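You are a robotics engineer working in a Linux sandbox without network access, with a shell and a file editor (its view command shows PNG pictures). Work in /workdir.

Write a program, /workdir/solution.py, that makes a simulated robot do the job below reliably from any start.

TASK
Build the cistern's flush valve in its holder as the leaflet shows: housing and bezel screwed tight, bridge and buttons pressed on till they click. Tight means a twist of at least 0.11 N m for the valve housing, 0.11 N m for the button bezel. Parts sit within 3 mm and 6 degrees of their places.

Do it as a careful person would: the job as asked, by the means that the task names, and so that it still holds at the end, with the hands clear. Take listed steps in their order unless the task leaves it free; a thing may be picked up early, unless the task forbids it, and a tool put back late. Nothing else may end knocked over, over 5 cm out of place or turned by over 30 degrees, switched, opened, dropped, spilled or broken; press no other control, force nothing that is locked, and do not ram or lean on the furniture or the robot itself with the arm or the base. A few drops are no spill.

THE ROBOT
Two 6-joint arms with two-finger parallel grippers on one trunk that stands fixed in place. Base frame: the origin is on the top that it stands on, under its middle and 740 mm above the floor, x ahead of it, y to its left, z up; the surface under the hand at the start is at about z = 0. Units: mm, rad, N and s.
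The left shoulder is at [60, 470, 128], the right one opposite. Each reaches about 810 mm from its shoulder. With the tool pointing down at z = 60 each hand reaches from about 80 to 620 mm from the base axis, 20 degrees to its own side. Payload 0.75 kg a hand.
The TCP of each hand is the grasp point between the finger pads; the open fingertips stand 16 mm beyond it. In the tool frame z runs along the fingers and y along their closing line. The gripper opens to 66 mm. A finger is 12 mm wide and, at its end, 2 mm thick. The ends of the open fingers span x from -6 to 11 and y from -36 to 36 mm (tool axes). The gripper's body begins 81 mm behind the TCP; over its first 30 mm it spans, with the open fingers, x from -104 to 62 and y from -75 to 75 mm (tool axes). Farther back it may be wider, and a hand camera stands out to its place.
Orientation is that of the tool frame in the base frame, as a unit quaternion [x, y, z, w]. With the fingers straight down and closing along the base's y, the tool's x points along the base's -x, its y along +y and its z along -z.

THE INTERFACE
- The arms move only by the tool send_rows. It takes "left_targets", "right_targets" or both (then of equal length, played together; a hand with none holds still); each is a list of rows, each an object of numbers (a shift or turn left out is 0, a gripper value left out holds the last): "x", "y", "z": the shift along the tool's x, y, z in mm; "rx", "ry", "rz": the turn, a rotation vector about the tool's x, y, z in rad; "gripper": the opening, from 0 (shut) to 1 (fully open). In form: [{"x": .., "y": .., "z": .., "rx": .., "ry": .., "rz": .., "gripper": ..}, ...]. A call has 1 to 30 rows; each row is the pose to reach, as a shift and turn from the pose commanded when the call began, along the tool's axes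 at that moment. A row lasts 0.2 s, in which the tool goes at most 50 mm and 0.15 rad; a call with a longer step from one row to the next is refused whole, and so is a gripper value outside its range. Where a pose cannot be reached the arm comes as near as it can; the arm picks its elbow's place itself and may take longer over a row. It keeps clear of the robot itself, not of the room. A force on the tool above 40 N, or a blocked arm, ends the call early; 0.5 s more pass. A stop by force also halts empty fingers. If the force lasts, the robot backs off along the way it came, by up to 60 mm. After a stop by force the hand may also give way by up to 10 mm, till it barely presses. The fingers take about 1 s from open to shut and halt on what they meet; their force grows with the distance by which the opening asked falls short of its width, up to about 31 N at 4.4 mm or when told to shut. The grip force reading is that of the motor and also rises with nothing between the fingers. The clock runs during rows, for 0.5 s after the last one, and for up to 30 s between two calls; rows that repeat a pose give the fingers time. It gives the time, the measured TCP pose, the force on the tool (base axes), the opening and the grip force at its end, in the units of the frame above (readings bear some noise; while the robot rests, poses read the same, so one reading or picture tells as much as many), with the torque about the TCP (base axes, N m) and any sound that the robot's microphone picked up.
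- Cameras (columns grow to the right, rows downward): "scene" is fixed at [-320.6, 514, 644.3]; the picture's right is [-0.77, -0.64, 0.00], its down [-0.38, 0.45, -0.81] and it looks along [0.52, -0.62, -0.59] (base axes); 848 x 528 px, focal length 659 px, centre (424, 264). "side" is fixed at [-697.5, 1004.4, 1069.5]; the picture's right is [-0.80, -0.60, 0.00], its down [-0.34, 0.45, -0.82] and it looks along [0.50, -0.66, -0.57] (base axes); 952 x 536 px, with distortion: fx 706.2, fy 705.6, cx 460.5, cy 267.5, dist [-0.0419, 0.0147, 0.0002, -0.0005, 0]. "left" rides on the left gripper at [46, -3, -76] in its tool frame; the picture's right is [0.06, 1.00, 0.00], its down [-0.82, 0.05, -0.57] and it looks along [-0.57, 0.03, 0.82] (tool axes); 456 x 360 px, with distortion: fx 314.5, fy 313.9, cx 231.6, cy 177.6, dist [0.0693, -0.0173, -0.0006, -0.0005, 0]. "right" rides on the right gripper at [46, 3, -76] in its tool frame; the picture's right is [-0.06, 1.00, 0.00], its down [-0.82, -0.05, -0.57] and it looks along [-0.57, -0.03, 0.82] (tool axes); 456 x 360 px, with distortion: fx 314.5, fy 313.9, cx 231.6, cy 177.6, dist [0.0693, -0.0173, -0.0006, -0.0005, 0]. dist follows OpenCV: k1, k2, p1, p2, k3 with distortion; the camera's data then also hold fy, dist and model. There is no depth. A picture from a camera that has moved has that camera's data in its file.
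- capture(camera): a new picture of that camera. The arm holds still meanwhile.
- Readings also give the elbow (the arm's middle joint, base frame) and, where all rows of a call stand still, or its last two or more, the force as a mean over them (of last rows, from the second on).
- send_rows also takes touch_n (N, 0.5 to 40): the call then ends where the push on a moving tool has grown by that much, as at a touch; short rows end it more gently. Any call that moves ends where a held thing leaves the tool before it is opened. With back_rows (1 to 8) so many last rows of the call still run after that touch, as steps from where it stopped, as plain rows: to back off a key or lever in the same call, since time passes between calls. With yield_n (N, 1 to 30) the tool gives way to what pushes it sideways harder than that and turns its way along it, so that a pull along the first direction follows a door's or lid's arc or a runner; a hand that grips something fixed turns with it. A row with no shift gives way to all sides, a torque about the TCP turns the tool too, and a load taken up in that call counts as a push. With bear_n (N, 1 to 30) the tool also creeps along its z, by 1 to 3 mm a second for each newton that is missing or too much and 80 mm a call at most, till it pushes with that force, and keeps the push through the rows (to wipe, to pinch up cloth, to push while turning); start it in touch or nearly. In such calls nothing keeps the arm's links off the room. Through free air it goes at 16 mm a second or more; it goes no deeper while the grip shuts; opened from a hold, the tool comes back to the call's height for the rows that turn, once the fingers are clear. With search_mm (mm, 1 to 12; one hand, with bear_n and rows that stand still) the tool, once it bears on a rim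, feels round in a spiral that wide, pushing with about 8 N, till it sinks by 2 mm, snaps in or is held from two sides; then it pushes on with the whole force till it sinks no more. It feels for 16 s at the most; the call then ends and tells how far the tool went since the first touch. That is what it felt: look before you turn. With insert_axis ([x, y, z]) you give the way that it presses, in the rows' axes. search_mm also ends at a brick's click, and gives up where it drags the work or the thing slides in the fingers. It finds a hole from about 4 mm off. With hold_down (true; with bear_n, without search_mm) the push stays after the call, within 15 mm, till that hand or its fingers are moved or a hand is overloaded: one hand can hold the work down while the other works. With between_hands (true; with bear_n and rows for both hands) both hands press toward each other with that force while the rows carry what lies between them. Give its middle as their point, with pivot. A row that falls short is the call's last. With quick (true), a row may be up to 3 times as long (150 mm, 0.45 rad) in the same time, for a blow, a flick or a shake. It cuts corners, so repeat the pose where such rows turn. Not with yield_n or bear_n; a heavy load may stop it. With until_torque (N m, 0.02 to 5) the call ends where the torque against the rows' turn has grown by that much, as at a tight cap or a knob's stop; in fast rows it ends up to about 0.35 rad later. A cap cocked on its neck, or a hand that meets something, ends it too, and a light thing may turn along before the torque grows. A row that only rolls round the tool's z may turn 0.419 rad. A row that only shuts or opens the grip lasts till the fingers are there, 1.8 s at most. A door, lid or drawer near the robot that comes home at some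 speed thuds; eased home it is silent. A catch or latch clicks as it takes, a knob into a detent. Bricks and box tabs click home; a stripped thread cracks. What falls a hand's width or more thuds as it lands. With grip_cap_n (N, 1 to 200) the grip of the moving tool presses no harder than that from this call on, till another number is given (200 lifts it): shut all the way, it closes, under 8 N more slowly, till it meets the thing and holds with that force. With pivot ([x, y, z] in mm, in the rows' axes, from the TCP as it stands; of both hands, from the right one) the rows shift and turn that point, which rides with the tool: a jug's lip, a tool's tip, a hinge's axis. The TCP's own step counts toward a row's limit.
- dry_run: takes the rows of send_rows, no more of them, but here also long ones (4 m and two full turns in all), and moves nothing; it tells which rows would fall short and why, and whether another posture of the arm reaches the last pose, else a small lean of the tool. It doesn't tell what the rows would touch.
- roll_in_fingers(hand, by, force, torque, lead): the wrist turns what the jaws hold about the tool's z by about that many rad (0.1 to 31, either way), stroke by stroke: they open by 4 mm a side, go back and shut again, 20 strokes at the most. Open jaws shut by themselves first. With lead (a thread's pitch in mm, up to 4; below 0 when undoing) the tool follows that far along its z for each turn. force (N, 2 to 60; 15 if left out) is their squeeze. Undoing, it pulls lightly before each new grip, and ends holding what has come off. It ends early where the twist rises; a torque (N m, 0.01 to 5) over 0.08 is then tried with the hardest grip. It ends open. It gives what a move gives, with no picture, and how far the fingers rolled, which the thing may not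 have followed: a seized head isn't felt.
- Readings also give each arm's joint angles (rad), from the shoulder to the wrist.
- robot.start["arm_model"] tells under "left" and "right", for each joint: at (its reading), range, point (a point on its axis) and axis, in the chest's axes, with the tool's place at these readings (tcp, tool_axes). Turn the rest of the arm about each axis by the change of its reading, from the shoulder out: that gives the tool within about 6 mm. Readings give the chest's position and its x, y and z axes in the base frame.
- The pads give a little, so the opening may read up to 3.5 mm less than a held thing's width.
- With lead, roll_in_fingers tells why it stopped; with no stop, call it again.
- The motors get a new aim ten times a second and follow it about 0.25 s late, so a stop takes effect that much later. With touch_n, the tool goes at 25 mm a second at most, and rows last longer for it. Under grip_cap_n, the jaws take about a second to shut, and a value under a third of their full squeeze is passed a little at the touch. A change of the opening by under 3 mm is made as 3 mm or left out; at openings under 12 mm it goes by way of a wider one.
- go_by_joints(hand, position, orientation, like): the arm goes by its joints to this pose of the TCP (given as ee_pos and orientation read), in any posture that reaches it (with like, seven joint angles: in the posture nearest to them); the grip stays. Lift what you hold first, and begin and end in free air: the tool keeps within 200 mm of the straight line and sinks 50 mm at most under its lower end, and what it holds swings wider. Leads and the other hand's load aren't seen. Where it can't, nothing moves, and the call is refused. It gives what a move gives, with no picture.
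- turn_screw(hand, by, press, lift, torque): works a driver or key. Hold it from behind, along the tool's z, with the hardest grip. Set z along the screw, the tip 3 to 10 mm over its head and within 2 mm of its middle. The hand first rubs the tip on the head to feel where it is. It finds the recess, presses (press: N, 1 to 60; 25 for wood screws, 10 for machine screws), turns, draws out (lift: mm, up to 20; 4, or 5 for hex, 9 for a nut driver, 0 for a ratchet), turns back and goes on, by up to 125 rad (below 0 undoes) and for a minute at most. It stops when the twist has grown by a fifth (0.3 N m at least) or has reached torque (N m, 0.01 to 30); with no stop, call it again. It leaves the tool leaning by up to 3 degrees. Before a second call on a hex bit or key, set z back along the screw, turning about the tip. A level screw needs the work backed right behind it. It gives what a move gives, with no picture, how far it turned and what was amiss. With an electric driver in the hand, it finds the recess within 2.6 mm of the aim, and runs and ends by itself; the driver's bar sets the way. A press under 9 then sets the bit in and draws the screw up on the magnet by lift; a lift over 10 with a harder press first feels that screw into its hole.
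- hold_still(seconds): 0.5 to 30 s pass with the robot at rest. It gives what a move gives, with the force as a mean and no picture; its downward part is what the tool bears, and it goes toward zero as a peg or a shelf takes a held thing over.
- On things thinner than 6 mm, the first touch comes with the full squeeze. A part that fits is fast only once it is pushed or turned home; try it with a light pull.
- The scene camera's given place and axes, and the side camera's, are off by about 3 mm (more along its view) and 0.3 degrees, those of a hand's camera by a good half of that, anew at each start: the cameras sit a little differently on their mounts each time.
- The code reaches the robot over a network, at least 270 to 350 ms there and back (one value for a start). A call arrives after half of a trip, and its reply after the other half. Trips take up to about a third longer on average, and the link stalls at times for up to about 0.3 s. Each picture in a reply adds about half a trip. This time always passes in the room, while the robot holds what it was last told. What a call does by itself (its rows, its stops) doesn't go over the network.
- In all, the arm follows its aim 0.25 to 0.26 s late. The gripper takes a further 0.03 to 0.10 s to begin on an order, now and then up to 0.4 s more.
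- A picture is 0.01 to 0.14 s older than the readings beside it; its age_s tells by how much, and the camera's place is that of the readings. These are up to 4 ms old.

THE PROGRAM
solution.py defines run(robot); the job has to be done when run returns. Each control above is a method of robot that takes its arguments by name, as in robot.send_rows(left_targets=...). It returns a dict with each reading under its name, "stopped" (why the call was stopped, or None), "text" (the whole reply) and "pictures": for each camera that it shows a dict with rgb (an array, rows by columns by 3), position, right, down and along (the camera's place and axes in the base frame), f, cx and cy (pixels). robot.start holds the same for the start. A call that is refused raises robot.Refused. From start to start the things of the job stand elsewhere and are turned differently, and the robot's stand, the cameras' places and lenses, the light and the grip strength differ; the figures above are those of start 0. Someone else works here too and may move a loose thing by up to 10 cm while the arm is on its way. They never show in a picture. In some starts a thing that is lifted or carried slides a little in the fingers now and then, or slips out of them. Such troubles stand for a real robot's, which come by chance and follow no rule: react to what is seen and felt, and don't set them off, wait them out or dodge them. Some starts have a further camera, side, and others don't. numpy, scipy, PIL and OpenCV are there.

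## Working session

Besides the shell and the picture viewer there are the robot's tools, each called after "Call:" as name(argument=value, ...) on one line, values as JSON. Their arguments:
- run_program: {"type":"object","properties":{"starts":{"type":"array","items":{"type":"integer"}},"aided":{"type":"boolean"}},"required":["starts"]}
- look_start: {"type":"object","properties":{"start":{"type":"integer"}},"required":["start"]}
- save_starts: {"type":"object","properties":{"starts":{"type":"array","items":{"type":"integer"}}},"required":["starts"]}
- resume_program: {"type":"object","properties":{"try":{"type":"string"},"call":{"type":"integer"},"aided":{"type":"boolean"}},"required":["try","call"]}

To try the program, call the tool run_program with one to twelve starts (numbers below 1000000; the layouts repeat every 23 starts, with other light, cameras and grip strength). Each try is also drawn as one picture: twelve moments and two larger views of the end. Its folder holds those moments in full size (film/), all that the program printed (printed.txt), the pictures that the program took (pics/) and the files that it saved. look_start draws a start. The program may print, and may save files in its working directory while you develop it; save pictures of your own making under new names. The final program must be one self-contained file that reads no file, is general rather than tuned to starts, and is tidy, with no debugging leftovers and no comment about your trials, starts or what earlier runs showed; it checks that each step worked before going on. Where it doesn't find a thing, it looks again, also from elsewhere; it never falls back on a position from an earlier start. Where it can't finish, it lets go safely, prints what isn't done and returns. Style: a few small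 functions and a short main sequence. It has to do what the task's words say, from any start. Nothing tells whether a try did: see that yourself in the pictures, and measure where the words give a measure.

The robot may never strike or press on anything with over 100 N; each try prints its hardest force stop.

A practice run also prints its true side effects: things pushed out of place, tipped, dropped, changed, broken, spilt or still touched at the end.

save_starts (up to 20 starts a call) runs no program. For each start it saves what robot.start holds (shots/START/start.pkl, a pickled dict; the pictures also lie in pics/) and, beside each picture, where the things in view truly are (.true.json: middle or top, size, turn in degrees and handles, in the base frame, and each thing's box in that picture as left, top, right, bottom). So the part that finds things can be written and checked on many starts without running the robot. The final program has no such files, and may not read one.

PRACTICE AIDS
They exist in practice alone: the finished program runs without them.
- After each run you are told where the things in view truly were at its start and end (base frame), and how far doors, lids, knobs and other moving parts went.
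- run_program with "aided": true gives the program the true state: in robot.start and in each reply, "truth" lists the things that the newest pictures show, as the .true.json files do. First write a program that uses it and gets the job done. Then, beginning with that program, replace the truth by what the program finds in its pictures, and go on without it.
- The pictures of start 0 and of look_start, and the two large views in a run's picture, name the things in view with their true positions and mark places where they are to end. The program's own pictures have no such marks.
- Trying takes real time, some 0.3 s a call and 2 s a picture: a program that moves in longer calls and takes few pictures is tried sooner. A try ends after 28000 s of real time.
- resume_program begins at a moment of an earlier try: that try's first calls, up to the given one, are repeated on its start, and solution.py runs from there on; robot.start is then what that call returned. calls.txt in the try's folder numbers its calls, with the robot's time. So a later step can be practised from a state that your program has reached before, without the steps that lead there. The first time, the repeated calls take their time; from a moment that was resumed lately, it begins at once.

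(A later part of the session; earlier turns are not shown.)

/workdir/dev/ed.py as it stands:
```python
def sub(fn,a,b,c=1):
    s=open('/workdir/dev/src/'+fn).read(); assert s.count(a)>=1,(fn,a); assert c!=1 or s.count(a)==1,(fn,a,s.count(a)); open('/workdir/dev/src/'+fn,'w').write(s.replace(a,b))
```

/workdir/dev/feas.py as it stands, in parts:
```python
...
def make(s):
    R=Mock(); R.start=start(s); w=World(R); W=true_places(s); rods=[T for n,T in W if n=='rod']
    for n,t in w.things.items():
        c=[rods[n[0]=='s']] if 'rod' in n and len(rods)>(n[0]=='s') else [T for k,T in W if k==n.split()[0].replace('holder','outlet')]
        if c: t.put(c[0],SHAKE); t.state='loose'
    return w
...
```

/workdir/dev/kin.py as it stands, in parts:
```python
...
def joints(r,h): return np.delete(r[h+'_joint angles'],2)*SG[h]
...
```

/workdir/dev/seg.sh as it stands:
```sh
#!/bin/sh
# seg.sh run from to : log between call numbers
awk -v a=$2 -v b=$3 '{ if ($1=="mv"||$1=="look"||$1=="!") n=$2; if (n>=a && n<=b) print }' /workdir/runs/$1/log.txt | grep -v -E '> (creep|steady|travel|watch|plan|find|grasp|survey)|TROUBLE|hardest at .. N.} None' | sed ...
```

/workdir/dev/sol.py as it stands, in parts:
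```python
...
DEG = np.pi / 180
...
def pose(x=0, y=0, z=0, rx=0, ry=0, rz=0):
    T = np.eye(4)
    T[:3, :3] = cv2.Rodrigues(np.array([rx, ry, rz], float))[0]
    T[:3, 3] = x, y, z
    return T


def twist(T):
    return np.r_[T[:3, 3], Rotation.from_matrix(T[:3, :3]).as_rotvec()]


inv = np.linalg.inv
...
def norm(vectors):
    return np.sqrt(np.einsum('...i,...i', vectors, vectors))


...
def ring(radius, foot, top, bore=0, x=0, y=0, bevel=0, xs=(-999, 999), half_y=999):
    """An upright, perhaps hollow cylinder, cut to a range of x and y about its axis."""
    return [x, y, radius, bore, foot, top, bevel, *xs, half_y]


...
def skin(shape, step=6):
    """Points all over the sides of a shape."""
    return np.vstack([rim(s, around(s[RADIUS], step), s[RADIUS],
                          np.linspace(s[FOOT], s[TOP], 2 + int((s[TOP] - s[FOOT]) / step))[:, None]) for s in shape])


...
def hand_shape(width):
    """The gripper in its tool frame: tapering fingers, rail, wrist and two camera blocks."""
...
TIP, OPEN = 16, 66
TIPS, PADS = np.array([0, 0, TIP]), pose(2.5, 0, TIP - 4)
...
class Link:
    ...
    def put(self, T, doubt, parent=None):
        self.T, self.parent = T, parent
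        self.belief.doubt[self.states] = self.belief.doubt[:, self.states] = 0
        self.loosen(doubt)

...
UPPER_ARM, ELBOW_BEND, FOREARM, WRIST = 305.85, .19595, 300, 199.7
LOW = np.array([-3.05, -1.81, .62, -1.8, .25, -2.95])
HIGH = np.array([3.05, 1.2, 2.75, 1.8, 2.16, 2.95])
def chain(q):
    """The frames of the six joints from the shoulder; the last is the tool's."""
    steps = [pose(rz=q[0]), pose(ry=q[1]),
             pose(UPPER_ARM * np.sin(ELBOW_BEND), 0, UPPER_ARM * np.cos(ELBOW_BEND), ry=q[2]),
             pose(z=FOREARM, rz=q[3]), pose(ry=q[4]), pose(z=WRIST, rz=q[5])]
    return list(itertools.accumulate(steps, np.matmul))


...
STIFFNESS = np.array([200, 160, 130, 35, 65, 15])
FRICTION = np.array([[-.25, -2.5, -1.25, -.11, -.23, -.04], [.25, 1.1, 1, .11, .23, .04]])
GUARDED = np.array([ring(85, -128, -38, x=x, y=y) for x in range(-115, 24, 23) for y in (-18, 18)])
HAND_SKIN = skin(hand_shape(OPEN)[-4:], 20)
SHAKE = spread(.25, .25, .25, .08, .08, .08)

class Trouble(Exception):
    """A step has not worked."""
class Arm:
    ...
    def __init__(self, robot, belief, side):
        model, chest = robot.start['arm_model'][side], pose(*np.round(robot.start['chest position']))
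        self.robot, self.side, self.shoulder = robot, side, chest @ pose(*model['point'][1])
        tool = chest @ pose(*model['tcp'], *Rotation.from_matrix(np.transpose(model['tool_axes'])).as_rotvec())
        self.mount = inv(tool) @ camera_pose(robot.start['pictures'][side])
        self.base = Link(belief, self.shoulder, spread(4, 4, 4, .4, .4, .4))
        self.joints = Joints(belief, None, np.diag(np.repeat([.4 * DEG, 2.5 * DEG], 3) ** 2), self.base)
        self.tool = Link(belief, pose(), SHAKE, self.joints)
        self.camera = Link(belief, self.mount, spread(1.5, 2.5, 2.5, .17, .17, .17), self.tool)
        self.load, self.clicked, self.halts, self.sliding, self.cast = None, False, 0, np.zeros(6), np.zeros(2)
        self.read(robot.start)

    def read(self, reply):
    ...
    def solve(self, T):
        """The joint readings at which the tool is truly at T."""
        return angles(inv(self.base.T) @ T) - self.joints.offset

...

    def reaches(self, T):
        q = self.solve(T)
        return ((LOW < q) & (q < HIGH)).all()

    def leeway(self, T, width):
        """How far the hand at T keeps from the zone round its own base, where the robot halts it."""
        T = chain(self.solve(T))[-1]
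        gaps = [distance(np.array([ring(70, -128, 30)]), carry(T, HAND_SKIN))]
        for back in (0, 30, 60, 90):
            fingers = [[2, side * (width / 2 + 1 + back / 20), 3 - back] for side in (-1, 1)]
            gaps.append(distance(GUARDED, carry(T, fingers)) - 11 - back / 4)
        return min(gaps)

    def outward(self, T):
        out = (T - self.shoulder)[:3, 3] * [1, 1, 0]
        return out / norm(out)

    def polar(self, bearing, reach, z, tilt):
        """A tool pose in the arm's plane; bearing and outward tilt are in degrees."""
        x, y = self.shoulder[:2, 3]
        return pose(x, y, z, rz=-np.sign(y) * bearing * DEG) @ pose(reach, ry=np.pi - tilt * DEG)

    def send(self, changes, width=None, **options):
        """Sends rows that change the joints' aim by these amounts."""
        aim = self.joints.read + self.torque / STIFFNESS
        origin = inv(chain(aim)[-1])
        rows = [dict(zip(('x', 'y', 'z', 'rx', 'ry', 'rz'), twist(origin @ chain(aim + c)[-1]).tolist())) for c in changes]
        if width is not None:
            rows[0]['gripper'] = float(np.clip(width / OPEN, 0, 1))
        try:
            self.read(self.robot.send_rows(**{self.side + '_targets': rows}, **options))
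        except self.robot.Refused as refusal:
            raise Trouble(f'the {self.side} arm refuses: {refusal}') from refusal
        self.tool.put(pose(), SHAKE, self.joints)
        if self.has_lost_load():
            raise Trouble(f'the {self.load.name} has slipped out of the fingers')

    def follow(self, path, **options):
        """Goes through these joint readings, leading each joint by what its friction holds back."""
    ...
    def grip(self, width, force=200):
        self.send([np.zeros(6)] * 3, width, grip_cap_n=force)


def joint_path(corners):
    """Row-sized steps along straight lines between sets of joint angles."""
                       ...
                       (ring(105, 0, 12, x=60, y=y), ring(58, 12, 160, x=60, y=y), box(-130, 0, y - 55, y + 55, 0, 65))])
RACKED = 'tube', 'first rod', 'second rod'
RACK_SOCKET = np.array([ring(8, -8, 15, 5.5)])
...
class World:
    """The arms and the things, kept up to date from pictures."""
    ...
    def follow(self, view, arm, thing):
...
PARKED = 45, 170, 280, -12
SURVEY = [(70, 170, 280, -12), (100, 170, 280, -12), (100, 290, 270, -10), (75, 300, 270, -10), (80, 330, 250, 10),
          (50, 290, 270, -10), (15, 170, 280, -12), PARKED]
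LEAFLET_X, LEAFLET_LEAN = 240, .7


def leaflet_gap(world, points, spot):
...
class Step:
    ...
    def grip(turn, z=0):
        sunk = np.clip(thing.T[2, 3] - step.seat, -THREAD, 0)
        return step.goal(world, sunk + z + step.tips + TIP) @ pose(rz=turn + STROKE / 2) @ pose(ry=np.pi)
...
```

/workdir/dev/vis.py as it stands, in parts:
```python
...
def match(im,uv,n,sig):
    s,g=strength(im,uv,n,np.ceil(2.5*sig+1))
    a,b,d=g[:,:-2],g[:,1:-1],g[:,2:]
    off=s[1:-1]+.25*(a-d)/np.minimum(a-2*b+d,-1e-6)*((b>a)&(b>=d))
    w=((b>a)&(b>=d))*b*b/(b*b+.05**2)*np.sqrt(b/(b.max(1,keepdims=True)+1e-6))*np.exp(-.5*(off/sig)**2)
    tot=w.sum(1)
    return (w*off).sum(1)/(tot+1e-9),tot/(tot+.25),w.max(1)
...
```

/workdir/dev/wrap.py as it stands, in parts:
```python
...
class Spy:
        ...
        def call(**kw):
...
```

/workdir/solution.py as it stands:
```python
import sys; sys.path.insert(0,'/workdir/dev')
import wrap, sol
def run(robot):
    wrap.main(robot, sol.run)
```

```bash
cd /workdir/dev && sh seg.sh 029_start73 588 790 | sed 's/| low.*//' | cut -c1-130 | awk 'NR<62 || NR>150'
```

```text
 L588 r bezel set 0.48/0.8/1 [-0.3 -0.2 161.6 1.6 -0.1 0.0] true[0 -0] z[162 206] tilt 0 yaw 67 
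> fit #588 t=991
 chosen [ 70. -160. 0. 0. 0. -33.4] ['right', (16, 180), (16, 180)]
 > take #588 t=991
589l tip[-527.2 -82.2 152.4] F [-1 5 0] M-0.07 w65 
 ! 590 send_rows {'right hand out of reach, approached as far as the arm can': "row 21 (row 21: the arm would meet the robot's bod
590r tip[-6.5 -0.5 58.7] F [1 0 0] M0.08 w65 
 L591 r loose 0.60/1.0/1 [347.8 -127.0 -0.9 0.1 -0.1 -18.9] true[338 -120] z[0 22] tilt 0 yaw -18 
592r tip[-6.3 -0.4 57.3] F [1 0 -2] M0.02 w58 
593r tip[-5.5 -1.6 47.5] F [1 0 3] M0.03 w58 
 ! 594 send_rows {'right hand out of reach, approached as far as the arm can': "row 1 (row 1: the arm would meet the robot's body;
594r tip[-5.1 -1.3 47.1] F [1 0 1] M0.03 w58 
595r tip[-5.8 -2.2 49.9] F [-1 0 -11] M0.03 w58 
 ! 596 send_rows {'right hand out of reach, approached as far as the arm can': "row 1 (row 1: the arm would meet the robot's body;
596r tip[-5.4 -2.0 46.7] F [1 0 0] M0.05 w58 
597r tip[-7.4 -3.1 49.6] F [-1 0 -2] M0.01 w58 
 ! 598 send_rows {'right hand out of reach, approached as far as the arm can': "row 2 (row 2: the arm would meet the robot's body;
598r tip[-5.6 -1.7 44.1] F [1 0 0] M0.01 w58 
599r tip[-7.9 -4.8 47.3] F [0 0 -2] M0.03 w58 
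600r tip[-6.6 -3.9 37.1] F [1 0 -1] M0.04 w58 
 ! 601 send_rows {'right hand out of reach, approached as far as the arm can': "row 3 (row 3: the arm would meet the robot's body;
601r tip[-6.3 -3.5 34.2] F [1 0 1] M0.01 w58 
602r tip[-8.6 -5.5 36.4] F [0 1 -3] M-0.05 w58 
603r tip[-7.3 -4.8 29.6] F [1 1 -0] M0.07 w58 
 L604 r loose 0.59/1.0/1 [347.8 -127.0 -0.9 0.1 -0.1 -19.0] true[338 -120] z[0 22] tilt 0 yaw -18 
 ! 605 send_rows {'right hand out of reach, approached as far as the arm can': "row 1 (row 1: the arm would meet the robot's body;
605r tip[-7.2 -4.8 29.6] F [1 0 -2] M0.04 w58 
606r tip[-8.5 -6.4 31.8] F [0 0 -3] M0.02 w58 
 ! 607 send_rows {'right hand out of reach, approached as far as the arm can': "row 3 (row 3: the arm would meet the robot's body;
607r tip[-7.8 -4.8 26.8] F [1 0 0] M0.05 w58 
608r tip[-9.0 -7.6 28.7] F [0 0 -10] M0.04 w58 
 ! 609 send_rows {'right hand out of reach, approached as far as the arm can': "row 3 (row 3: the arm would meet the robot's body;
609r tip[-8.7 -6.7 22.9] F [1 0 -0] M0.02 w58 
610r tip[-8.9 -5.8 26.0] F [-1 0 -8] M-0.02 w58 
 ! 611 send_rows {'right hand out of reach, approached as far as the arm can': "row 1 (row 1: the arm would meet the robot's body;
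611r tip[-9.2 -6.9 25.1] F [1 0 -1] M0.06 w58 
612r tip[-10.1 -6.6 26.2] F [-1 0 -3] M-0.01 w58 
 ! 613 send_rows {'right hand out of reach, approached as far as the arm can': "row 2 (row 2: the arm would meet the robot's body;
613r tip[-10.0 -6.2 22.0] F [1 0 -0] M-0.01 w58 
614r tip[-8.4 -7.1 24.1] F [0 0 -5] M0.01 w58 
 ! 615 send_rows {'right hand out of reach, approached as far as the arm can': "row 2 (row 2: the arm would meet the robot's body;
615r tip[-8.6 -7.0 22.8] F [1 0 0] M0.03 w58 
616r tip[-10.9 -8.3 24.7] F [-1 0 -7] M0.01 w58 
 ! 617 send_rows {'right hand out of reach, approached as far as the arm can': "row 2 (row 2: the arm would meet the robot's body;
617r tip[-9.6 -6.7 20.8] F [1 0 -0] M0.01 w58 
618r tip[-9.0 -6.8 22.3] F [0 1 -8] M0.05 w58 
 ! 619 send_rows {'right hand out of reach, approached as far as the arm can': "row 1 (row 1: the arm would meet the robot's body;
619r tip[-9.3 -7.5 22.1] F [1 0 -2] M0.02 w58 
Fitting the small button: the fingers have come down on something at the small button.
> recover #619 t=1039
620l tip[-526.6 -83.1 151.9] F [-1 4 -1] M-0.05 w65 
621l tip[-526.5 -83.1 151.2] F [0 2 -1] M-0.03 w65 
622l tip[-526.5 -83.1 151.2] F [0 3 -2] M-0.02 w65 
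623l tip[-526.5 -83.1 151.2] F [0 2 -2] M0.00 w65 
624l tip[-525.4 -84.6 184.3] F [1 -4 -6] M0.03 w65 
625r tip[-9.3 -7.7 22.3] F [0 1 -3] M-0.01 w58 
626r tip[-9.6 -7.6 22.3] F [1 0 -1] M0.02 w65 
627r tip[-12.0 -7.6 53.0] F [-1 0 -12] M0.01 w65 
> fit #627 t=1052
 chosen [ 70. -160. 0. 0. 0. -33.4] ['right', (16, 180), (16, 180)]
 > take #627 t=1052
687r tip[-8.5 -6.5 37.0] F [1 -1 -1] M0.04 w58 
688r tip[-8.7 -6.8 36.6] F [1 0 -0] M0.02 w65 
689r tip[-11.2 -7.2 68.1] F [-1 0 -11] M-0.01 w65 
> fit #689 t=1144
 chosen [ 70. -160. 0. 0. 0. -33.4] ['right', (16, 0), (16, 0)]
 > take #689 t=1144
690l tip[-524.2 -83.9 154.0] F [0 5 -0] M0.02 w65 
 ! 691 send_rows {'right hand out of reach, approached as far as the arm can': "row 1 (row 1: the arm would meet the robot's body;
691r tip[-6.1 -2.1 56.5] F [1 0 1] M0.03 w65 
 L692 r loose 0.70/0.9/1 [347.7 -126.9 -0.8 0.1 -0.1 -19.0] true[338 -120] z[0 22] tilt 0 yaw -18 
693r tip[-6.0 -2.1 56.2] F [1 0 -0] M0.01 w58 
 ! 694 send_rows {'right hand out of reach, approached as far as the arm can': "row 2 (row 2: the arm would meet the robot's body;
694r tip[-5.6 -1.3 53.6] F [0 0 1] M0.04 w58 
695r tip[-4.6 -1.9 56.5] F [-1 0 -10] M-0.01 w58 
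 ! 696 send_rows {'right hand out of reach, approached as far as the arm can': "row 2 (row 2: the arm would meet the robot's body;
696r tip[-5.0 -2.2 53.5] F [1 1 1] M0.01 w58 
697r tip[-6.6 -3.7 55.9] F [0 0 -5] M0.00 w58 
 ! 698 send_rows {'right hand out of reach, approached as far as the arm can': "row 2 (row 2: the arm would meet the robot's body;
698r tip[-6.0 -3.0 51.8] F [1 0 0] M0.02 w58 
699r tip[-7.8 -3.7 53.5] F [-1 0 -6] M-0.05 w58 
 ! 700 send_rows {'right hand out of reach, approached as far as the arm can': "row 3 (row 3: the arm would meet the robot's body;
700r tip[-6.2 -3.6 48.7] F [1 0 1] M0.07 w58 
701r tip[-7.6 -4.8 49.6] F [-1 0 -3] M-0.01 w58 
 ! 702 send_rows {'right hand out of reach, approached as far as the arm can': "row 2 (row 2: the arm would meet the robot's body;
702r tip[-6.4 -4.4 45.9] F [0 1 -0] M0.05 w58 
703r tip[-9.1 -6.1 48.3] F [-1 -1 -8] M-0.01 w58 
 ! 704 send_rows {'right hand out of reach, approached as far as the arm can': "row 2 (row 2: the arm would meet the robot's body;
704r tip[-8.0 -4.7 43.3] F [1 0 -0] M0.03 w58 
705r tip[-9.5 -7.1 45.2] F [0 0 -2] M0.04 w58 
 ! 706 send_rows {'right hand out of reach, approached as far as the arm can': "row 3 (row 3: the arm would meet the robot's body;
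706r tip[-7.3 -6.9 38.2] F [1 0 1] M0.05 w58 
707r tip[-10.6 -7.4 41.9] F [-1 -1 -12] M0.01 w58 
 ! 708 send_rows {'right hand out of reach, approached as far as the arm can': "row 2 (row 2: the arm would meet the robot's body;
708r tip[-9.8 -6.1 37.0] F [1 0 -1] M0.04 w58 
Fitting the small button: the fingers have come down on something at the small button.
> recover #708 t=1171
709l tip[-524.1 -84.0 153.7] F [0 6 1] M0.03 w65 
710l tip[-524.0 -84.2 153.3] F [0 1 -2] M0.05 w65 
711l tip[-524.0 -84.2 153.3] F [0 1 -2] M0.09 w65 
712l tip[-522.6 -84.4 185.9] F [1 -4 -6] M-0.04 w65 
713r tip[-9.8 -6.1 37.0] F [1 0 -0] M0.04 w58 
714r tip[-9.6 -5.9 36.5] F [0 0 -2] M0.02 w65 
715r tip[-10.5 -7.1 67.6] F [-1 0 -11] M-0.01 w65 
> fit #715 t=1182
 chosen [ 70. -160. 0. 0. -0. -93.4] ['right', (16, -108), (16, -90)]
 > take #715 t=1182
716l tip[-523.0 -84.4 154.0] F [-1 6 1] M-0.13 w65 
717r tip[-12.6 0.5 51.8] F [0 -1 -3] M-0.03 w65 
 L718 r loose 0.73/1.0/1 [347.7 -127.0 -0.8 0.1 -0.1 -19.0] true[338 -120] z[0 22] tilt 0 yaw -18 
719r tip[-12.5 0.7 51.2] F [0 0 -3] M0.01 w40 
720r tip[-10.9 2.4 40.8] F [-1 0 0] M0.01 w40 
721r tip[-11.2 2.3 29.4] F [0 0 -0] M0.05 w40 
 L722 r loose 0.74/1.0/1 [347.7 -127.0 -0.8 -0.0 -0.0 -19.0] true[338 -120] z[0 22] tilt 0 yaw -18 
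723r tip[-10.2 2.0 28.7] F [0 0 -1] M0.00 w40 
724r tip[-11.9 1.5 28.5] F [0 -2 -8] M-0.06 w40 
725r tip[-10.7 2.2 17.2] F [-1 0 -1] M-0.02 w40 
726r tip[-11.2 1.8 13.3] F [-1 0 -1] M-0.03 w40 
 L727 r loose 0.75/1.0/2 [347.7 -127.0 -0.7 -0.1 0.0 -19.1] true[338 -120] z[0 22] tilt 0 yaw -18 
728r tip[-11.1 2.1 12.7] F [-1 0 -1] M-0.07 w16 
 > bring #728 t=1210
729r [345.0 -130.9 45.6 1.0 -0.1 -37.4] F [1 0 -11] M0.03 w16 
 L730 r held 0.75/0.8/3 [345.6 -130.9 45.8 -0.8 0.0 -30.5] grip[0.2 -1.1 1.7 0.4 -1.4] true[336 -121] z[46 69] tilt 1 yaw -30 
731r [164.2 -51.2 14.0 -0.4 0.4 0.4] F [0 -1 1] M-0.03 w16 
 > lower #731 t=1216
 L732 r held 0.70/0.7/1 [164.3 -50.8 14.1 -0.1 0.4 0.8] grip[0.2 -0.9 1.9 0.4 -1.1] true[152 -50] z[14 37] tilt 2 yaw 1 
 L733 l held 0.53/0.6/0 [164.4 -50.8 14.1 -0.1 0.5 0.8] grip[0.2 -0.9 2.0 0.4 -1.1] true[152 -50] z[14 37] tilt 2 yaw 1 
734r [164.1 -49.7 9.4 -0.1 0.2 0.7] F [-1 -1 -0] M-0.06 w16 
 L735 r held 0.68/0.7/1 [163.7 -49.7 9.0 0.7 0.3 0.3] grip[-0.1 -1.0 1.9 0.2 -0.3] true[152 -49] z[9 32] tilt 1 yaw 0 
 L736 l held 0.54/0.5/0 [163.8 -49.7 9.2 0.7 0.4 0.4] grip[-0.1 -1.0 2.0 0.1 -0.3] true[152 -49] z[9 32] tilt 1 yaw 0 
737r [165.2 -48.6 4.2 -0.0 -0.0 0.2] F [0 -2 -1] M-0.04 w16 
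738r [162.8 -46.7 4.9 0.2 -0.3 -0.2] F [0 -1 1] M-0.06 w16 
739r [162.6 -47.3 4.7 0.4 -0.0 -0.3] F [0 -1 -2] M0.06 w16 
740r [163.6 -47.9 -0.1 0.4 -0.1 0.5] F [-3 -1 16] M0.06 w16 
 > let_go #740 t=1227
741r [163.0 -47.9 0.3 0.5 -0.1 0.3] F [0 -1 -1] M-0.03 w16 
742r tip[-12.0 3.4 13.2] F [0 -2 -1] M-0.05 w29 
743r tip[-11.7 2.0 45.1] F [1 1 -10] M0.04 w29 
 chosen None ['right', (0, 180), (0, 180)]
 > take #743 t=1232
744l tip[-338.0 13.8 256.3] F [1 -4 -6] M0.06 w65 
745r tip[-3.4 0.7 50.1] F [0 -1 0] M0.05 w65 
 L746 r loose 0.63/1.0/1 [162.6 -48.4 -0.9 0.1 -0.1 -0.9] true[151 -47] z[0 22] tilt 0 yaw -1 
747r tip[-2.8 1.2 50.6] F [0 0 -1] M0.03 w58 
748r tip[-2.7 0.8 38.0] F [0 1 -0] M-0.00 w58 
749r tip[-4.9 -0.3 30.8] F [1 -1 -0] M0.06 w58 
750r tip[-4.7 -0.4 29.0] F [0 -1 0] M0.04 w58 
 L751 r loose 0.67/1.0/1 [162.5 -48.4 -1.2 -0.1 -0.1 -0.6] true[151 -47] z[0 22] tilt 0 yaw -1 
752r tip[-5.7 0.7 17.0] F [0 -1 -1] M-0.04 w58 
753r tip[-4.4 -0.4 14.6] F [0 -1 -0] M0.02 w58 
 L754 r loose 0.76/1.0/2 [162.4 -48.3 -1.3 -0.3 -0.1 -0.7] true[151 -47] z[0 22] tilt 0 yaw -1 
755r tip[-3.7 -0.4 13.6] F [0 1 4] M0.05 w40 
 > bring #755 t=1252
756r [159.3 -47.7 48.0 0.9 -0.1 -0.9] F [0 1 -9] M-0.04 w40 
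 L757 r held 0.68/0.7/1 [158.8 -47.3 47.0 0.0 -0.0 -1.1] grip[-2.0 0.1 -0.4 0.0 -1.0] true[148 -46] z[49 72] tilt 1 yaw -1 
758r [0.8 -1.3 221.4 -0.4 0.0 0.2] F [0 1 1] M0.04 w40 
 > lower #758 t=1261
 L759 r held 0.71/0.7/0 [0.1 -1.6 221.1 -0.7 0.2 0.2] grip[-1.9 0.1 -0.5 -0.1 -1.2] true[-11 -2] z[223 245] tilt 1 yaw 0 
 L760 l held 0.22/0.8/2 [0.1 -1.6 221.2 -0.7 0.2 0.2] grip[-1.9 0.1 -0.5 -0.1 -1.2] true[-11 -2] z[223 246] tilt 1 yaw 0 
761r [-0.1 -0.7 216.0 -0.2 0.3 0.3] F [0 -1 -2] M-0.02 w40 
 L762 r held 0.71/0.7/0 [-0.1 -0.9 216.0 -0.3 0.3 0.3] grip[-1.9 0.1 -0.5 -0.2 -1.1] true[-11 -1] z[218 240] tilt 1 yaw 0 
 L763 l held 0.44/0.9/3 [0.6 -0.9 217.6 0.3 0.2 0.2] grip[-1.3 0.1 0.7 -0.1 -0.5] true[-11 -1] z[218 240] tilt 1 yaw 0 
764r [-0.3 1.1 211.6 0.4 -0.3 -0.3] F [0 -1 -3] M0.03 w40 
765r [1.1 -0.7 213.3 0.2 0.2 0.1] F [0 0 -1] M-0.01 w40 
766r [0.1 -0.5 215.0 0.3 0.1 0.1] F [0 1 1] M0.02 w40 
767r [-0.9 0.0 209.2 0.2 -0.0 -0.3] F [0 -1 -1] M0.04 w40 
768r [0.7 0.2 199.7 -0.3 0.1 0.2] F [0 0 -3] M-0.00 w40 
769r [0.0 0.1 197.2 0.5 -0.1 0.3] F [0 -1 0] M0.02 w40 
770r [-0.5 0.1 197.0 0.9 -0.2 -0.1] F [0 -1 7] M-0.03 w40 
771r [0.0 0.1 196.2 0.9 -0.3 -0.1] F [1 1 14] M-0.01 w40 
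 > let_go #771 t=1278
772r [-0.2 0.2 196.4 1.1 -0.3 -0.0] F [-1 -1 5] M0.02 w40 
773r [0.2 -0.2 196.7 0.9 -0.2 -0.0] F [0 -1 -2] M-0.02 w40 
774r tip[-3.1 -0.9 14.0] F [0 0 -1] M-0.05 w53 
775r tip[-2.4 -0.8 45.6] F [0 1 2] M0.04 w53 
 > check #775 t=1284
 L776 l set 0.57/0.7/1 [0.2 -0.6 197.6 0.1 -0.4 0.2] true[-12 -0] z[198 220] tilt 0 yaw -1 
 L777 r set 0.59/0.9/1 [0.1 -0.6 197.5 -0.1 -0.0 -1.1] true[-12 -0] z[198 220] tilt 0 yaw -1 
 > press #777 t=1284
778r tip[-2.5 0.2 44.5] F [0 0 1] M0.03 w22 
779r tip[-7.3 -0.3 35.8] F [0 -1 1] M-0.03 w22 
780r tip[-9.3 -0.4 33.0] F [0 -1 1] M0.00 w22 
781r tip[-10.8 -0.0 28.3] F [0 -1 0] M0.00 w22 
782r tip[-9.7 1.7 22.4] F [0 -1 -2] M0.00 w22 
783r tip[-9.7 1.7 22.3] F [-1 -1 1] M0.02 w22 
784r tip[-9.6 1.5 22.3] F [0 -1 10] M0.00 w22 
785r tip[-9.4 1.3 22.0] F [1 1 14] M-0.05 w22 
786r tip[-9.4 1.3 21.9] F [0 0 21] M-0.00 w22 
 ! 787 send_rows {'heard': 'snap'} stopped in row 3 (right hand): the force on the tool passed its limit at 40 N (the readings are
787r tip[-9.7 2.0 21.2] F [1 1 -2] M-0.00 w22 
788r tip[-9.5 2.1 21.2] F [0 -1 -2] M-0.00 w22 
789r tip[-9.0 2.0 42.7] F [0 1 -1] M0.05 w22 
 > check #789 t=1305
 L790 l set 0.53/0.7/0 [0.2 -0.9 196.6 -0.1 -0.1 -1.2] true[-12 -0] z[196 218] tilt 0 yaw -1 
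```

```bash
cd /workdir/dev && cat > t10.py <<'E'
"""lateral drift while pushing a part home: t10.py part runs..."""
import sys,re,glob
part=sys.argv[1]
for pat in sys.argv[2:]:
  for run in sorted(glob.glob(f'/workdir/runs/{pat}*')):
    on=False; out=[]; ph=''
    for l in open(run+'/log.txt'):
        if l.startswith('> fit'): on=part in l
        if not on: continue
        if 'chosen None' in l: out.append('|'+re.sub(r"[\[\]' ]",'',l.split('None')[1].strip()).split('),(')[0][0]+l.split('(')[-1].split(')')[0].replace(' ',''))
        m=re.match(r'\s+> (lower|let_go|press|take|check)',l)
        if m: ph=m[1]; out+=['PRESS']*(ph=='press')
        if "'heard': 'snap'" in l: out.append('SNAP')
        m=re.match(r'\s+mv \d+ . \d+ (?:part|tip)\[(\S+) (\S+) ([^ \]]+).*F \[(\S+) (\S+) (\S+)\]',l)
        if m and ph in('lower','press') and float(m[6])>3 and (ph=='press' or float(m[3])>30): out.append(f'({m[1]},{m[2]}){m[6]}N')
    print(run[-11:].replace('_start','_'),' '.join(out)[:330])
E
python t10.py small 027 028 029; python t10.py large 028 029; python t10.py bridge 029
```

```text
/027_1 |r0,180 (0.2,-0.6)8N (-0.4,-0.2)10N (-0.1,-0.1)14N SNAP (0.4,-0.4)14N
/027_2 |r0,180 (-0.3,0.2)9N (-0.1,0.2)9N (-0.2,-0.0)11N SNAP (0.0,0.2)16N
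/027_3 |l0,180 (-0.0,-0.7)8N (0.1,-0.7)12N (1.1,-0.4)13N (0.8,-0.5)17N PRESS (-10.9,-1.2)6N (-11.0,-1.1)10N (-11.0,-1.1)13N (-11.1,-1.1)16N (-11.2,-1.2)21N SNAP (-11.6,-0.8)24N
/027_8 |r12,180 (-0.6,0.2)6N (-0.3,-0.0)7N (1.8,-0.3)6N (0.6,0.1)9N (-0.4,-0.1)12N (0.1,-0.0)5N (-0.3,0.0)7N (-0.5,0.1)11N (-0.9,0.3)12N (0.1,-0.1)4N (-0.0,0.1)8N (-0.1,-0.0)8N (-0.2,-0.0)11N (-0.2,0.1)13N (-0.2,0.1)13N (-0.2,0.1)14N (-1.3,0.2)8N (-1.0,0.1)7N (-0.2,0.3)4N (-1.6,0.2)5N (-0.5,-0.1)9N (0.0,-0.2)7N (0.2,-0.2)10N (-0.3,-0.1
028_46 |r0,180 (-0.3,-0.4)6N (-0.3,-0.4)12N (1.0,-0.3)18N PRESS (-10.4,-0.1)7N (-10.5,-0.3)9N (-10.4,-0.5)15N SNAP (-10.7,-0.7)20N
028_51 |r0,180 (-0.3,-0.7)7N (-0.3,-0.6)15N SNAP (-0.1,-0.6)16N
028_52 |l0,180 (-0.2,0.1)4N (-0.2,-0.0)7N (-0.1,-0.1)16N (0.7,-0.3)18N PRESS (-10.9,-0.9)8N (-10.7,-0.8)12N (-10.8,-0.8)21N SNAP (-10.9,-0.8)21N
028_53 |r0,180 (0.2,0.5)9N SNAP (0.6,0.5)17N
028_54 
028_56 
028_58 |r12,180 (-0.4,0.5)5N (-0.6,0.4)6N (0.4,0.0)7N (2.5,-0.2)13N (3.4,-0.0)21N PRESS (-10.4,-0.6)6N (-9.5,-1.0)10N (-9.4,-1.2)15N (-9.3,-1.5)20N SNAP
028_59 
028_60 
028_65 
028_66 
028_67 
029_73 |r0,180 (-0.5,0.1)7N (0.0,0.1)14N PRESS (-9.6,1.5)10N (-9.4,1.3)14N (-9.4,1.3)21N SNAP
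029_77 |r12,180 (-0.6,-0.1)5N (0.3,-0.0)5N (-0.2,0.2)11N SNAP (0.1,-0.0)13N
029_79 |l24,180 (-0.6,0.1)6N (-0.3,0.2)6N (1.1,0.5)12N (3.6,0.4)15N PRESS (-15.7,-1.0)4N (-16.4,-1.0)5N (-18.4,-1.2)7N (-15.7,-1.0)13N (-14.2,-1.1)18N (-14.3,0.3)4N (-15.9,-0.3)5N (-17.5,-0.8)9N (-15.7,-0.7)14N (-13.1,-0.2)4N PRESS (-16.0,-0.0)4N (-15.0,-0.7)8N (-14.3,-0.3)14N (-12.6,-0.1)21N (-12.8,0.2)5N (-17.0,-0.4)5N (-15.8,-0.4)6N
029_81 |r12,180 (-0.5,0.5)7N (-0.4,0.5)14N PRESS (-14.0,-0.6)5N (-12.9,-0.5)5N (-14.0,-0.5)8N (-12.6,-0.4)15N SNAP (-14.0,-0.4)21N
029_84 |r0,180 (-0.0,-0.0)6N (-0.0,-0.1)15N PRESS (-9.6,-0.2)8N (-9.4,-0.1)12N SNAP (-9.6,-0.0)16N
029_86 |r0,180 (-0.7,0.1)7N (-0.5,0.2)13N PRESS (-9.0,-0.6)6N (-9.2,-0.6)9N SNAP (-9.5,-1.0)14N
028_46 |r0,180 (0.3,-0.5)5N (0.2,-0.4)10N (0.3,-0.6)15N SNAP (-0.0,-0.6)19N
028_51 |r0,180 (0.1,-0.0)5N (-0.1,0.0)10N (-0.1,-0.1)15N SNAP (-0.1,-0.1)19N
028_52 |l0,180 (-0.5,-0.4)4N (-0.4,-0.5)10N (-0.3,-0.5)16N SNAP (-0.2,-0.5)18N
028_53 |r0,180 (0.5,0.3)4N (0.2,0.2)8N (0.1,0.4)14N SNAP (0.1,0.6)22N
028_54 
028_56 
028_58 |r8,180 (-0.2,0.1)6N (0.4,0.6)11N (0.1,0.4)4N (0.2,-0.1)9N (0.4,-0.1)4N (-0.1,-0.2)9N (-0.1,1.2)6N (2.0,1.5)12N |l0,0 (1.1,0.3)5N (1.5,0.6)12N (1.4,-0.3)6N (1.8,-0.1)11N (0.6,0.8)5N (0.9,1.0)9N (-0.0,0.1)4N (2.1,-0.9)12N |l0,0 (1.2,-0.1)9N (1.7,-0.5)4N (2.6,-0.5)8N (2.8,0.0)7N (1.7,1.1)10N |l0,0 (0.5,2.0)8N (2.5,1.1)6N (2.3,1.1)
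028_59 
028_60 
028_65 
028_66 
028_67 
029_73 |r0,180 (-0.2,0.2)7N (0.3,-0.2)11N SNAP (0.2,0.2)17N
029_77 |r8,180 (0.1,0.1)5N (1.5,-0.2)7N (0.9,-0.1)12N (1.7,0.0)16N PRESS (7.2,0.4)5N (5.8,0.0)10N (5.9,0.4)17N SNAP (5.6,0.4)22N (6.8,0.1)4N
029_79 
029_81 |r8,180 (0.3,-0.1)4N (0.1,-0.0)6N (0.8,-0.2)12N (0.5,-0.1)17N PRESS (6.0,-0.2)4N (7.0,-0.2)7N (7.9,0.1)11N SNAP (8.1,0.1)17N
029_84 |r0,180 (-0.1,-0.1)8N SNAP (0.1,0.4)11N
029_86 |r0,180 (-0.4,-0.0)6N (-0.0,-0.2)14N PRESS (11.3,0.6)5N (10.9,0.6)11N (11.0,0.6)16N SNAP (11.0,0.5)21N
029_73 |r0,-135 (-0.8,-0.3)9N (-0.3,-0.3)15N PRESS (-0.3,-0.3)4N (-0.5,-0.5)6N (-0.8,0.0)11N (-0.7,0.3)17N SNAP (-0.2,-0.7)21N
029_77 |r4,180 (-0.1,0.1)5N (-0.8,-0.0)11N (-0.8,-0.2)14N PRESS (-4.8,0.4)5N (-5.1,0.5)10N (-4.7,0.5)13N SNAP (-4.4,0.5)20N
029_79 |l16,-150 (0.4,0.1)6N (0.3,0.1)14N PRESS (-4.7,-2.2)4N (-4.5,-2.2)6N (-5.0,-2.8)10N (-4.7,-2.7)14N SNAP (-4.1,-2.4)18N (-1.4,-1.4)4N (-1.1,-1.4)5N
029_81 |r4,-150 (-0.7,-0.3)7N (-0.6,-0.3)11N (-0.4,-0.3)16N PRESS (-3.8,-2.2)5N (-4.1,-2.2)12N SNAP (-3.7,-2.3)17N
029_84 |r0,-150 (-0.5,-0.7)6N (0.0,-0.4)14N PRESS (-0.3,-0.5)5N (-0.3,-0.6)7N (0.2,-0.7)12N (0.5,-0.7)17N SNAP (0.2,-0.8)21N (0.2,-0.7)5N
029_86 |r0,180 (-0.5,-0.8)8N (-0.4,-0.8)14N PRESS (-0.2,-0.1)9N (-0.0,-0.2)13N (0.2,-0.2)18N SNAP (0.2,-0.2)25N
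```

```bash
cd /workdir && grep -l dry_run dev/*.py runs/*/*.py runs/*/calls.txt 2>/dev/null; ls runs/029_start73; grep -h "robot's body" runs/029_start73/log.txt | head -2 | cut -c1-600; for r in runs/029*; do echo $r $(grep -c "robot's body" $r/log.txt); done; ls dev
```

```text
runs/003_start0/solution.py
runs/020_start0/solution.py
runs/021_start0/solution.py
runs/022_start0/solution.py
runs/003_start0/calls.txt
runs/020_start0/calls.txt
runs/021_start0/calls.txt
runs/022_start0/calls.txt
calls.txt
film
film.png
log.txt
moves.pkl
ov
pics
printed.txt
solution.py
start.pkl
state_107.pkl
state_150.pkl
state_231.pkl
state_262.pkl
state_301.pkl
state_335.pkl
state_36.pkl
state_368.pkl
state_384.pkl
state_416.pkl
state_449.pkl
state_485.pkl
state_588.pkl
state_627.pkl
state_668.pkl
state_689.pkl
state_715.pkl
state_75.pkl
state_777.pkl
state_791.pkl
   ! 590 send_rows {'right hand out of reach, approached as far as the arm can': "row 21 (row 21: the arm would meet the robot's body; short by 9.0 mm and 0.017 rad)"} None
   ! 594 send_rows {'right hand out of reach, approached as far as the arm can': "row 1 (row 1: the arm would meet the robot's body; short by 3.0 mm and 0.0 rad)"} None
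runs/029_start73 45
runs/029_start77 0
runs/029_start79 0
runs/029_start81 0
runs/029_start84 0
runs/029_start86 0
__pycache__
an1.py
an2.py
an3.py
an4.py
ba.pkl
ba.py
col.pkl
col.py
common.py
dbg.py
ed.py
f1.py
f1.txt
f2.txt
f3.py
feas.py
fing.py
full.sh
guard.pkl
guard.py
guard2.py
guard3.py
guard4.py
kin.py
lg.sh
m.png
m2.png
masks.pkl
mk.sh
models.py
o1.pkl
o1.txt
o2.pkl
o2.txt
off1.py
off2.py
ov.py
p.out
par.json
res.sh
sc.sh
seg.sh
sm.sh
sol.py
src
src_027
src_029
src_old
sv
t1.py
t10.py
t2.py
t3.py
t4.py
t5.py
t6.py
t7.py
t8.py
t9.py
vis.py
wrap.py
xlib.py
```

```bash
cd /workdir && cat runs/022_start0/solution.py; head -c 1800 runs/020_start0/printed.txt; echo; ls runs/022_start0 runs/021_start0; cat dev/guard4.py; grep dry runs/022_start0/calls.txt | head -3; wc -l runs/02[0-2]_start0/calls.txt
```

```text
import sys; sys.path.insert(0,'/workdir/dev')
import sol, pickle, time
from sol import *
def run(robot):
    w=World(robot); out=[]; rng=np.random.default_rng(0)
    for arm in w.arms:
        back = arm.polar(abs(arm.joints.read[0]) / DEG, 170, 290, 0)
        arm.follow(joint_path([arm.joints.read, arm.solve(back), arm.solve(arm.polar(*SURVEY[-1]))]), width=OPEN)
    def dry(arm,Ts):
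        origin=inv(arm.shoulder@chain(arm.joints.read+arm.torque/STIFFNESS)[-1])
        rows=[dict(zip(('x','y','z','rx','ry','rz'),twist(origin@T).tolist())) for T in Ts]
        try: r=robot.dry_run(**{arm.side+'_targets':rows})
        except robot.Refused as e: return 'refused '+str(e)
        return r['text']
    f=open('t.txt','w')
    for bearing,z,width,tilts in ((45,10,66,(0,-10,-20,-30,-40)),(45,10,36,(-20,-30)),(90,10,36,(-20,-30)),(10,10,36,(-30,)),(45,97,66,(0,-12,-24))):
      arm.grip(width)
      for tilt in tilts:
        line=[]
        for turn in (0,15,30,45,60,90,135,160):
            lo,hi=90,218
            for _ in range(6):
                r=(lo+hi)/2; T=arm.polar(bearing,r,z,0)@pose(rz=turn*DEG)@pose(ry=-tilt*DEG)@inv(PADS)
                t=dry(arm,[arm.polar(45,250,200,0)@pose(rz=turn*DEG/2),arm.polar(bearing,200,150,0)@pose(rz=turn*DEG),pose(z=60)@T,T]); out.append((0,arm.side,T,t))
                if 'body' in t: lo=r
                else: hi=r
            line.append(int(hi))
        print(bearing,z,width,tilt,line,file=f,flush=True)
    pickle.dump(out,open('dry.pkl','wb'))
125 0 {'stopped': None, 'text': "right hand would fall short: row 3 (row 3: the arm would meet the robot's body; short by 36.0 mm and 0.0 rad; no clear posture reaches the last pose from here; it does with the tool turned by [-0.192, 0.192, 0.0] rad about the base axes)", 'right hand would fall short': "row 3 (row 3: the arm would meet the robot's body; short by 36.0 mm and 0.0 rad; no clear posture reaches the last pose from here; it does with the tool turned by [-0.192, 0.192, 0.0] rad about the base axes)", 'truth': [{'name': 'rubber seal', 'centre': [89.0, 183.0, 9.0], 'size': [49.0, 49.0, 18.0], 'yaw': -86.0, 'tilt': 0, 'foot_top_z': [0.0, 18.0]}, {'name': 'valve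 piston', 'centre': [-16.0, 140.0, 44.0], 'size': [44.0, 44.0, 88.0], 'yaw': -103.0, 'tilt': 0, 'foot_top_z': [0.0, 88.0]}, {'name': 'overflow tube', 'centre': [170.0, -242.0, 63.0], 'size': [25.0, 25.0, 110.0], 'yaw': -90.0, 'tilt': 0, 'foot_top_z': [8.0, 118.0]}, {'name': 'float', 'centre': [198.0, 109.0, 18.0], 'size': [32.0, 32.0, 36.0], 'yaw': -89.0, 'tilt': 0, 'foot_top_z': [0.0, 36.0]}, {'name': 'stop collar', 'centre': [167.0, 282.0, 7.0], 'size': [20.0, 20.0, 14.0], 'yaw': -62.0, 'tilt': 0, 'foot_top_z': [0.0, 14.0]}, {'name': 'push rod', 'centre': [170.0, -152.0, 30.0], 'size': [13.0, 13.0, 44.0], 'yaw': -90.0, 'tilt': 0, 'foot_top_z': [8.0, 52.0]}, {'name': 'push rod', 'centre': [170.0, -192.0, 30.0], 'size': [13.0, 13.0, 44.0], 'yaw': -90.0, 'tilt': 0, 'foot_top_z': [8.0, 52.0]}, {'name': 'valve housing', 'centre': [76.0, 263.0, 55.0], 'size': [58.0, 58.0, 110.0], 'yaw': -92.0, 'tilt': 0, 'foot_top_z': [0.0, 110.0]}, {'name': 'valve bridge', 'centre': [71.0, -193.0, 17.0], 'size': [131.0, 65.0, 34.0], 'yaw': -82.0, 'tilt': 0, 'foot_top_z': [0.0, 34.0]}, {'name': 'button bezel', 'centre': [244.0,
runs/021_start0:
calls.txt
dry.pkl
film
film.png
pics
printed.txt
solution.py

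runs/022_start0:
calls.txt
dry.pkl
film
film.png
pics
printed.txt
solution.py
t.txt
from common import *
from sol import *
from scipy.optimize import least_squares
np.set_printoptions(precision=1,suppress=True,linewidth=200)
B,Fr=pickle.load(open('guard.pkl','rb')); T=np.array([t for t,w in B+Fr]); W=np.array([w for t,w in B+Fr]); n=len(B)
u=np.linspace(0,1,12)
def g1(p):
    ax,ay,h,rc,m,y0,y1,x0,x1,x2,x3,z1=p
    P=np.array([np.stack(np.broadcast_arrays(xa+(xb-xa)*u,s*(W[:,None]/2+k*(y0+(y1-y0)*u)),16+(z1-16)*u,1),-1) for s in(-1,1) for xa,xb in((x0,x1),(x2,x3)) for k in (0,1)])
    Q=np.einsum('nij,knuj->knui',T,P); d=np.stack([abs(Q[...,0])-ax+rc,abs(Q[...,1])-ay+rc],-1)
    side=norm(np.maximum(d,0))+np.minimum(d.max(-1),0)-rc; e=np.stack([side,Q[...,2]-h],-1)
    return (norm(np.maximum(e,0))+np.minimum(e.max(-1),0)).min((0,2))-m
def g2(p):
    ax,ay,h,rc,y0,y1,r0,r1,z0,z1=p
    P=np.array([np.stack(np.broadcast_arrays(2,s*(W[:,None]/2+(y0+(y1-y0)*u)),z0+(z1-z0)*u,1),-1) for s in(-1,1)])
    Q=np.einsum('nij,knuj->knui',T,P); d=np.stack([abs(Q[...,0])-ax+rc,abs(Q[...,1])-ay+rc],-1)
    side=norm(np.maximum(d,0))+np.minimum(d.max(-1),0)-rc; e=np.stack([side,Q[...,2]-h],-1)
    return (norm(np.maximum(e,0))+np.minimum(e.max(-1),0)-(r0+(r1-r0)*u)).min((0,2))
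for g,p0 in ((g1,[90,90,65,30,20,2,27,9,30,-2,-28,-60]),(g2,[90,90,65,30,3,15,23,45,12,-60])):
    def res(p): G=g(p); return np.r_[G[:n],np.minimum(G[n:],0)]
    r=least_squares(res,p0,loss='cauchy',f_scale=1.5); G=g(r.x)
    print(r.x,r.cost,np.percentile(G[:n],[1,5,25,50,75,95,99]),np.percentile(G[n:],[0,.5,1,2]),G[n-2:n])
4 9.9 s dry_run
5 10.2 s dry_run
6 10.6 s dry_run
  362 runs/020_start0/calls.txt
 1002 runs/021_start0/calls.txt
  631 runs/022_start0/calls.txt
 1995 total
```

```bash
cd /workdir/dev && python - <<'E'
from ed import sub
sub('d_arm.py','''GUARDED = np.array([ring(85, -128, -38, x=x, y=y) for x in range(-115, 24, 23) for y in (-18, 18)])
HAND_SKIN = skin(hand_shape(OPEN)[-4:], 20)
''','''ELBOW_ROOM = 660  # to either side of the holder, as a wall may stand at the table's end
''')
sub('e_world.py',"LEAFLET_X, LEAFLET_LEAN = 240, .7\n" if 0 else "RACKED = ","RACKED = ")
sub('f_plan.py',"LEAFLET_X, LEAFLET_LEAN = 240, .7\n","LEAFLET_X, LEAFLET_LEAN = 240, .7\nHAND_SKIN = skin(hand_shape(OPEN)[-4:], 20)\n")
s=open('src/d_arm.py').read()
a=s.index("    def reaches(self, T):"); b=s.index("    def outward(self, T):")
s=s[:a]+'''    def reaches(self, T):
        q = self.solve(T)
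        return ((LOW < q) & (q < HIGH)).all() and self.elbow_room(q) > 0

    def elbow_room(self, q):
        return ELBOW_ROOM - abs(self.shoulder[1, 3] + UPPER_ARM * np.sin(q[0]) * np.sin(q[1] + ELBOW_BEND) - self.holder_y)

    def may_descend(self, T, width, margin):
        """The robot keeps the hand off its own base; asks it whether the hand may come down to T."""
        if norm((T - self.shoulder)[:2, 3]) > 250:
            return True
        T = pose(*-margin * self.outward(T)) @ T
        way = [*np.linspace(self.joints.read, self.solve(pose(z=100) @ T), 5)[1:], self.solve(T)]
        return 'short' not in self.call(self.robot.dry_run, way - self.joints.read, width)['text']

'''+s[b:]
a=s.index("    def send(self, changes"); b=s.index("        self.tool.put(pose(), SHAKE, self.joints)\n        if self.has_lost")
s=s[:a]+'''    def call(self, control, changes, width, **options):
        """Calls a control with rows that change the joints' aim by these amounts."""
        aim = self.joints.read + self.torque / STIFFNESS
        origin = inv(chain(aim)[-1])
        rows = [dict(zip(('x', 'y', 'z', 'rx', 'ry', 'rz'), twist(origin @ chain(aim + c)[-1]).tolist())) for c in changes]
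        if width is not None:
            rows[0]['gripper'] = float(np.clip(width / OPEN, 0, 1))
        try:
            return control(**{self.side + '_targets': rows}, **options)
        except self.robot.Refused as refusal:
            raise Trouble(f'the {self.side} arm refuses: {refusal}') from refusal

    def send(self, changes, width=None, **options):
        self.read(self.call(self.robot.send_rows, changes, width, **options))
'''+s[b:]
s=s.replace("        self.read(robot.start)\n","        self.holder_y = 0\n        self.read(robot.start)\n")
open('src/d_arm.py','w').write(s)
E
sh mk.sh; python - <<'E'
import sys; sys.path.insert(0,'/workdir/dev')
from feas import *
w=make(10); a=w.arms[0]; a.holder_y=-100
print([round(a.elbow_room(a.solve(a.polar(*v)))) for v in SURVEY])
E
cat > /workdir/solution.py <<'E'
import sys; sys.path.insert(0,'/workdir/dev')
import sol, pickle, time
from sol import *
def run(robot):
    w=World(robot)
    for arm in w.arms:
        back = [arm.solve(arm.polar(bearing, *PARKED[1:])) for bearing in (abs(arm.joints.read[0]) / DEG, PARKED[0])]
        arm.follow(joint_path([arm.joints.read, *back]), width=OPEN)
    for real in (66,30):
      arm.grip(real)
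      for asked in (66,30,None):
        lo,hi=90,218; t0=time.time()
        for _ in range(7):
            r=(lo+hi)/2; T=arm.polar(110,r,18,0)@pose(rz=90*DEG)@inv(PADS)
            if arm.may_descend(T,asked,0): hi=r
            else: lo=r
        print(real,asked,hi,round(time.time()-t0,1))
E
```

```text
[11, 8, 116, 125, 86, 110, 68, 31]
```

Call:
run_program(starts=[0], aided=true)

```text
start 0: the program ran to its end; ended at 24 s after 46 calls; force stops 0; side effects: none; picture: runs/030_start0/film.png
truly, at the start (base frame, mm): rubber seal middle [89.0, 183.0, 9.0], turned -86.0 degrees; valve piston middle [-16.0, 140.0, 44.0], turned -103.0 degrees; overflow tube middle [170.0, -242.0, 63.0], turned -90.0 degrees; float middle [198.0, 109.0, 18.0], turned -89.0 degrees; stop collar middle [167.0, 282.0, 7.0], turned -62.0 degrees; push rod middle [170.0, -152.0, 30.0], turned -90.0 degrees; push rod middle [170.0, -192.0, 30.0], turned -90.0 degrees; valve housing middle [76.0, 263.0, 55.0], turned -92.0 degrees; valve bridge middle [71.0, -193.0, 17.0], turned -82.0 degrees; button bezel middle [244.0, -350.0, 22.0], turned -86.0 degrees; large flush button middle [-43.0, -236.0, 11.0], turned -56.0 degrees; small flush button middle [162.0, -386.0, 11.0], turned -129.0 degrees; leaflet middle [452.0, 127.0, 133.0], turned -74.0 degrees; valve outlet middle [130.0, -6.0, 81.0], turned -90.0 degrees
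truly, at the end (base frame, mm): rubber seal middle [89.0, 183.0, 9.0], turned -86.0 degrees; valve piston middle [-16.0, 140.0, 44.0], turned -103.0 degrees; overflow tube middle [170.0, -242.0, 63.0], turned -90.0 degrees; float middle [198.0, 109.0, 18.0], turned -89.0 degrees; stop collar middle [167.0, 282.0, 7.0], turned -62.0 degrees; push rod middle [170.0, -152.0, 30.0], turned -90.0 degrees; push rod middle [170.0, -192.0, 30.0], turned -90.0 degrees; valve housing middle [76.0, 263.0, 55.0], turned -92.0 degrees; valve bridge middle [71.0, -193.0, 17.0], turned -82.0 degrees; button bezel middle [244.0, -350.0, 22.0], turned -86.0 degrees; large flush button middle [-43.0, -236.0, 11.0], turned -56.0 degrees; small flush button middle [162.0, -386.0, 11.0], turned -129.0 degrees; leaflet middle [452.0, 127.0, 133.0], turned -74.0 degrees; valve outlet middle [130.0, -6.0, 81.0], turned -90.0 degrees
66 66 177.0 1.5
66 30 177.0 1.8
66 None 177.0 1.5
30 66 159.0 1.5
30 30 159.0 1.5
30 None 159.0 1.5
```

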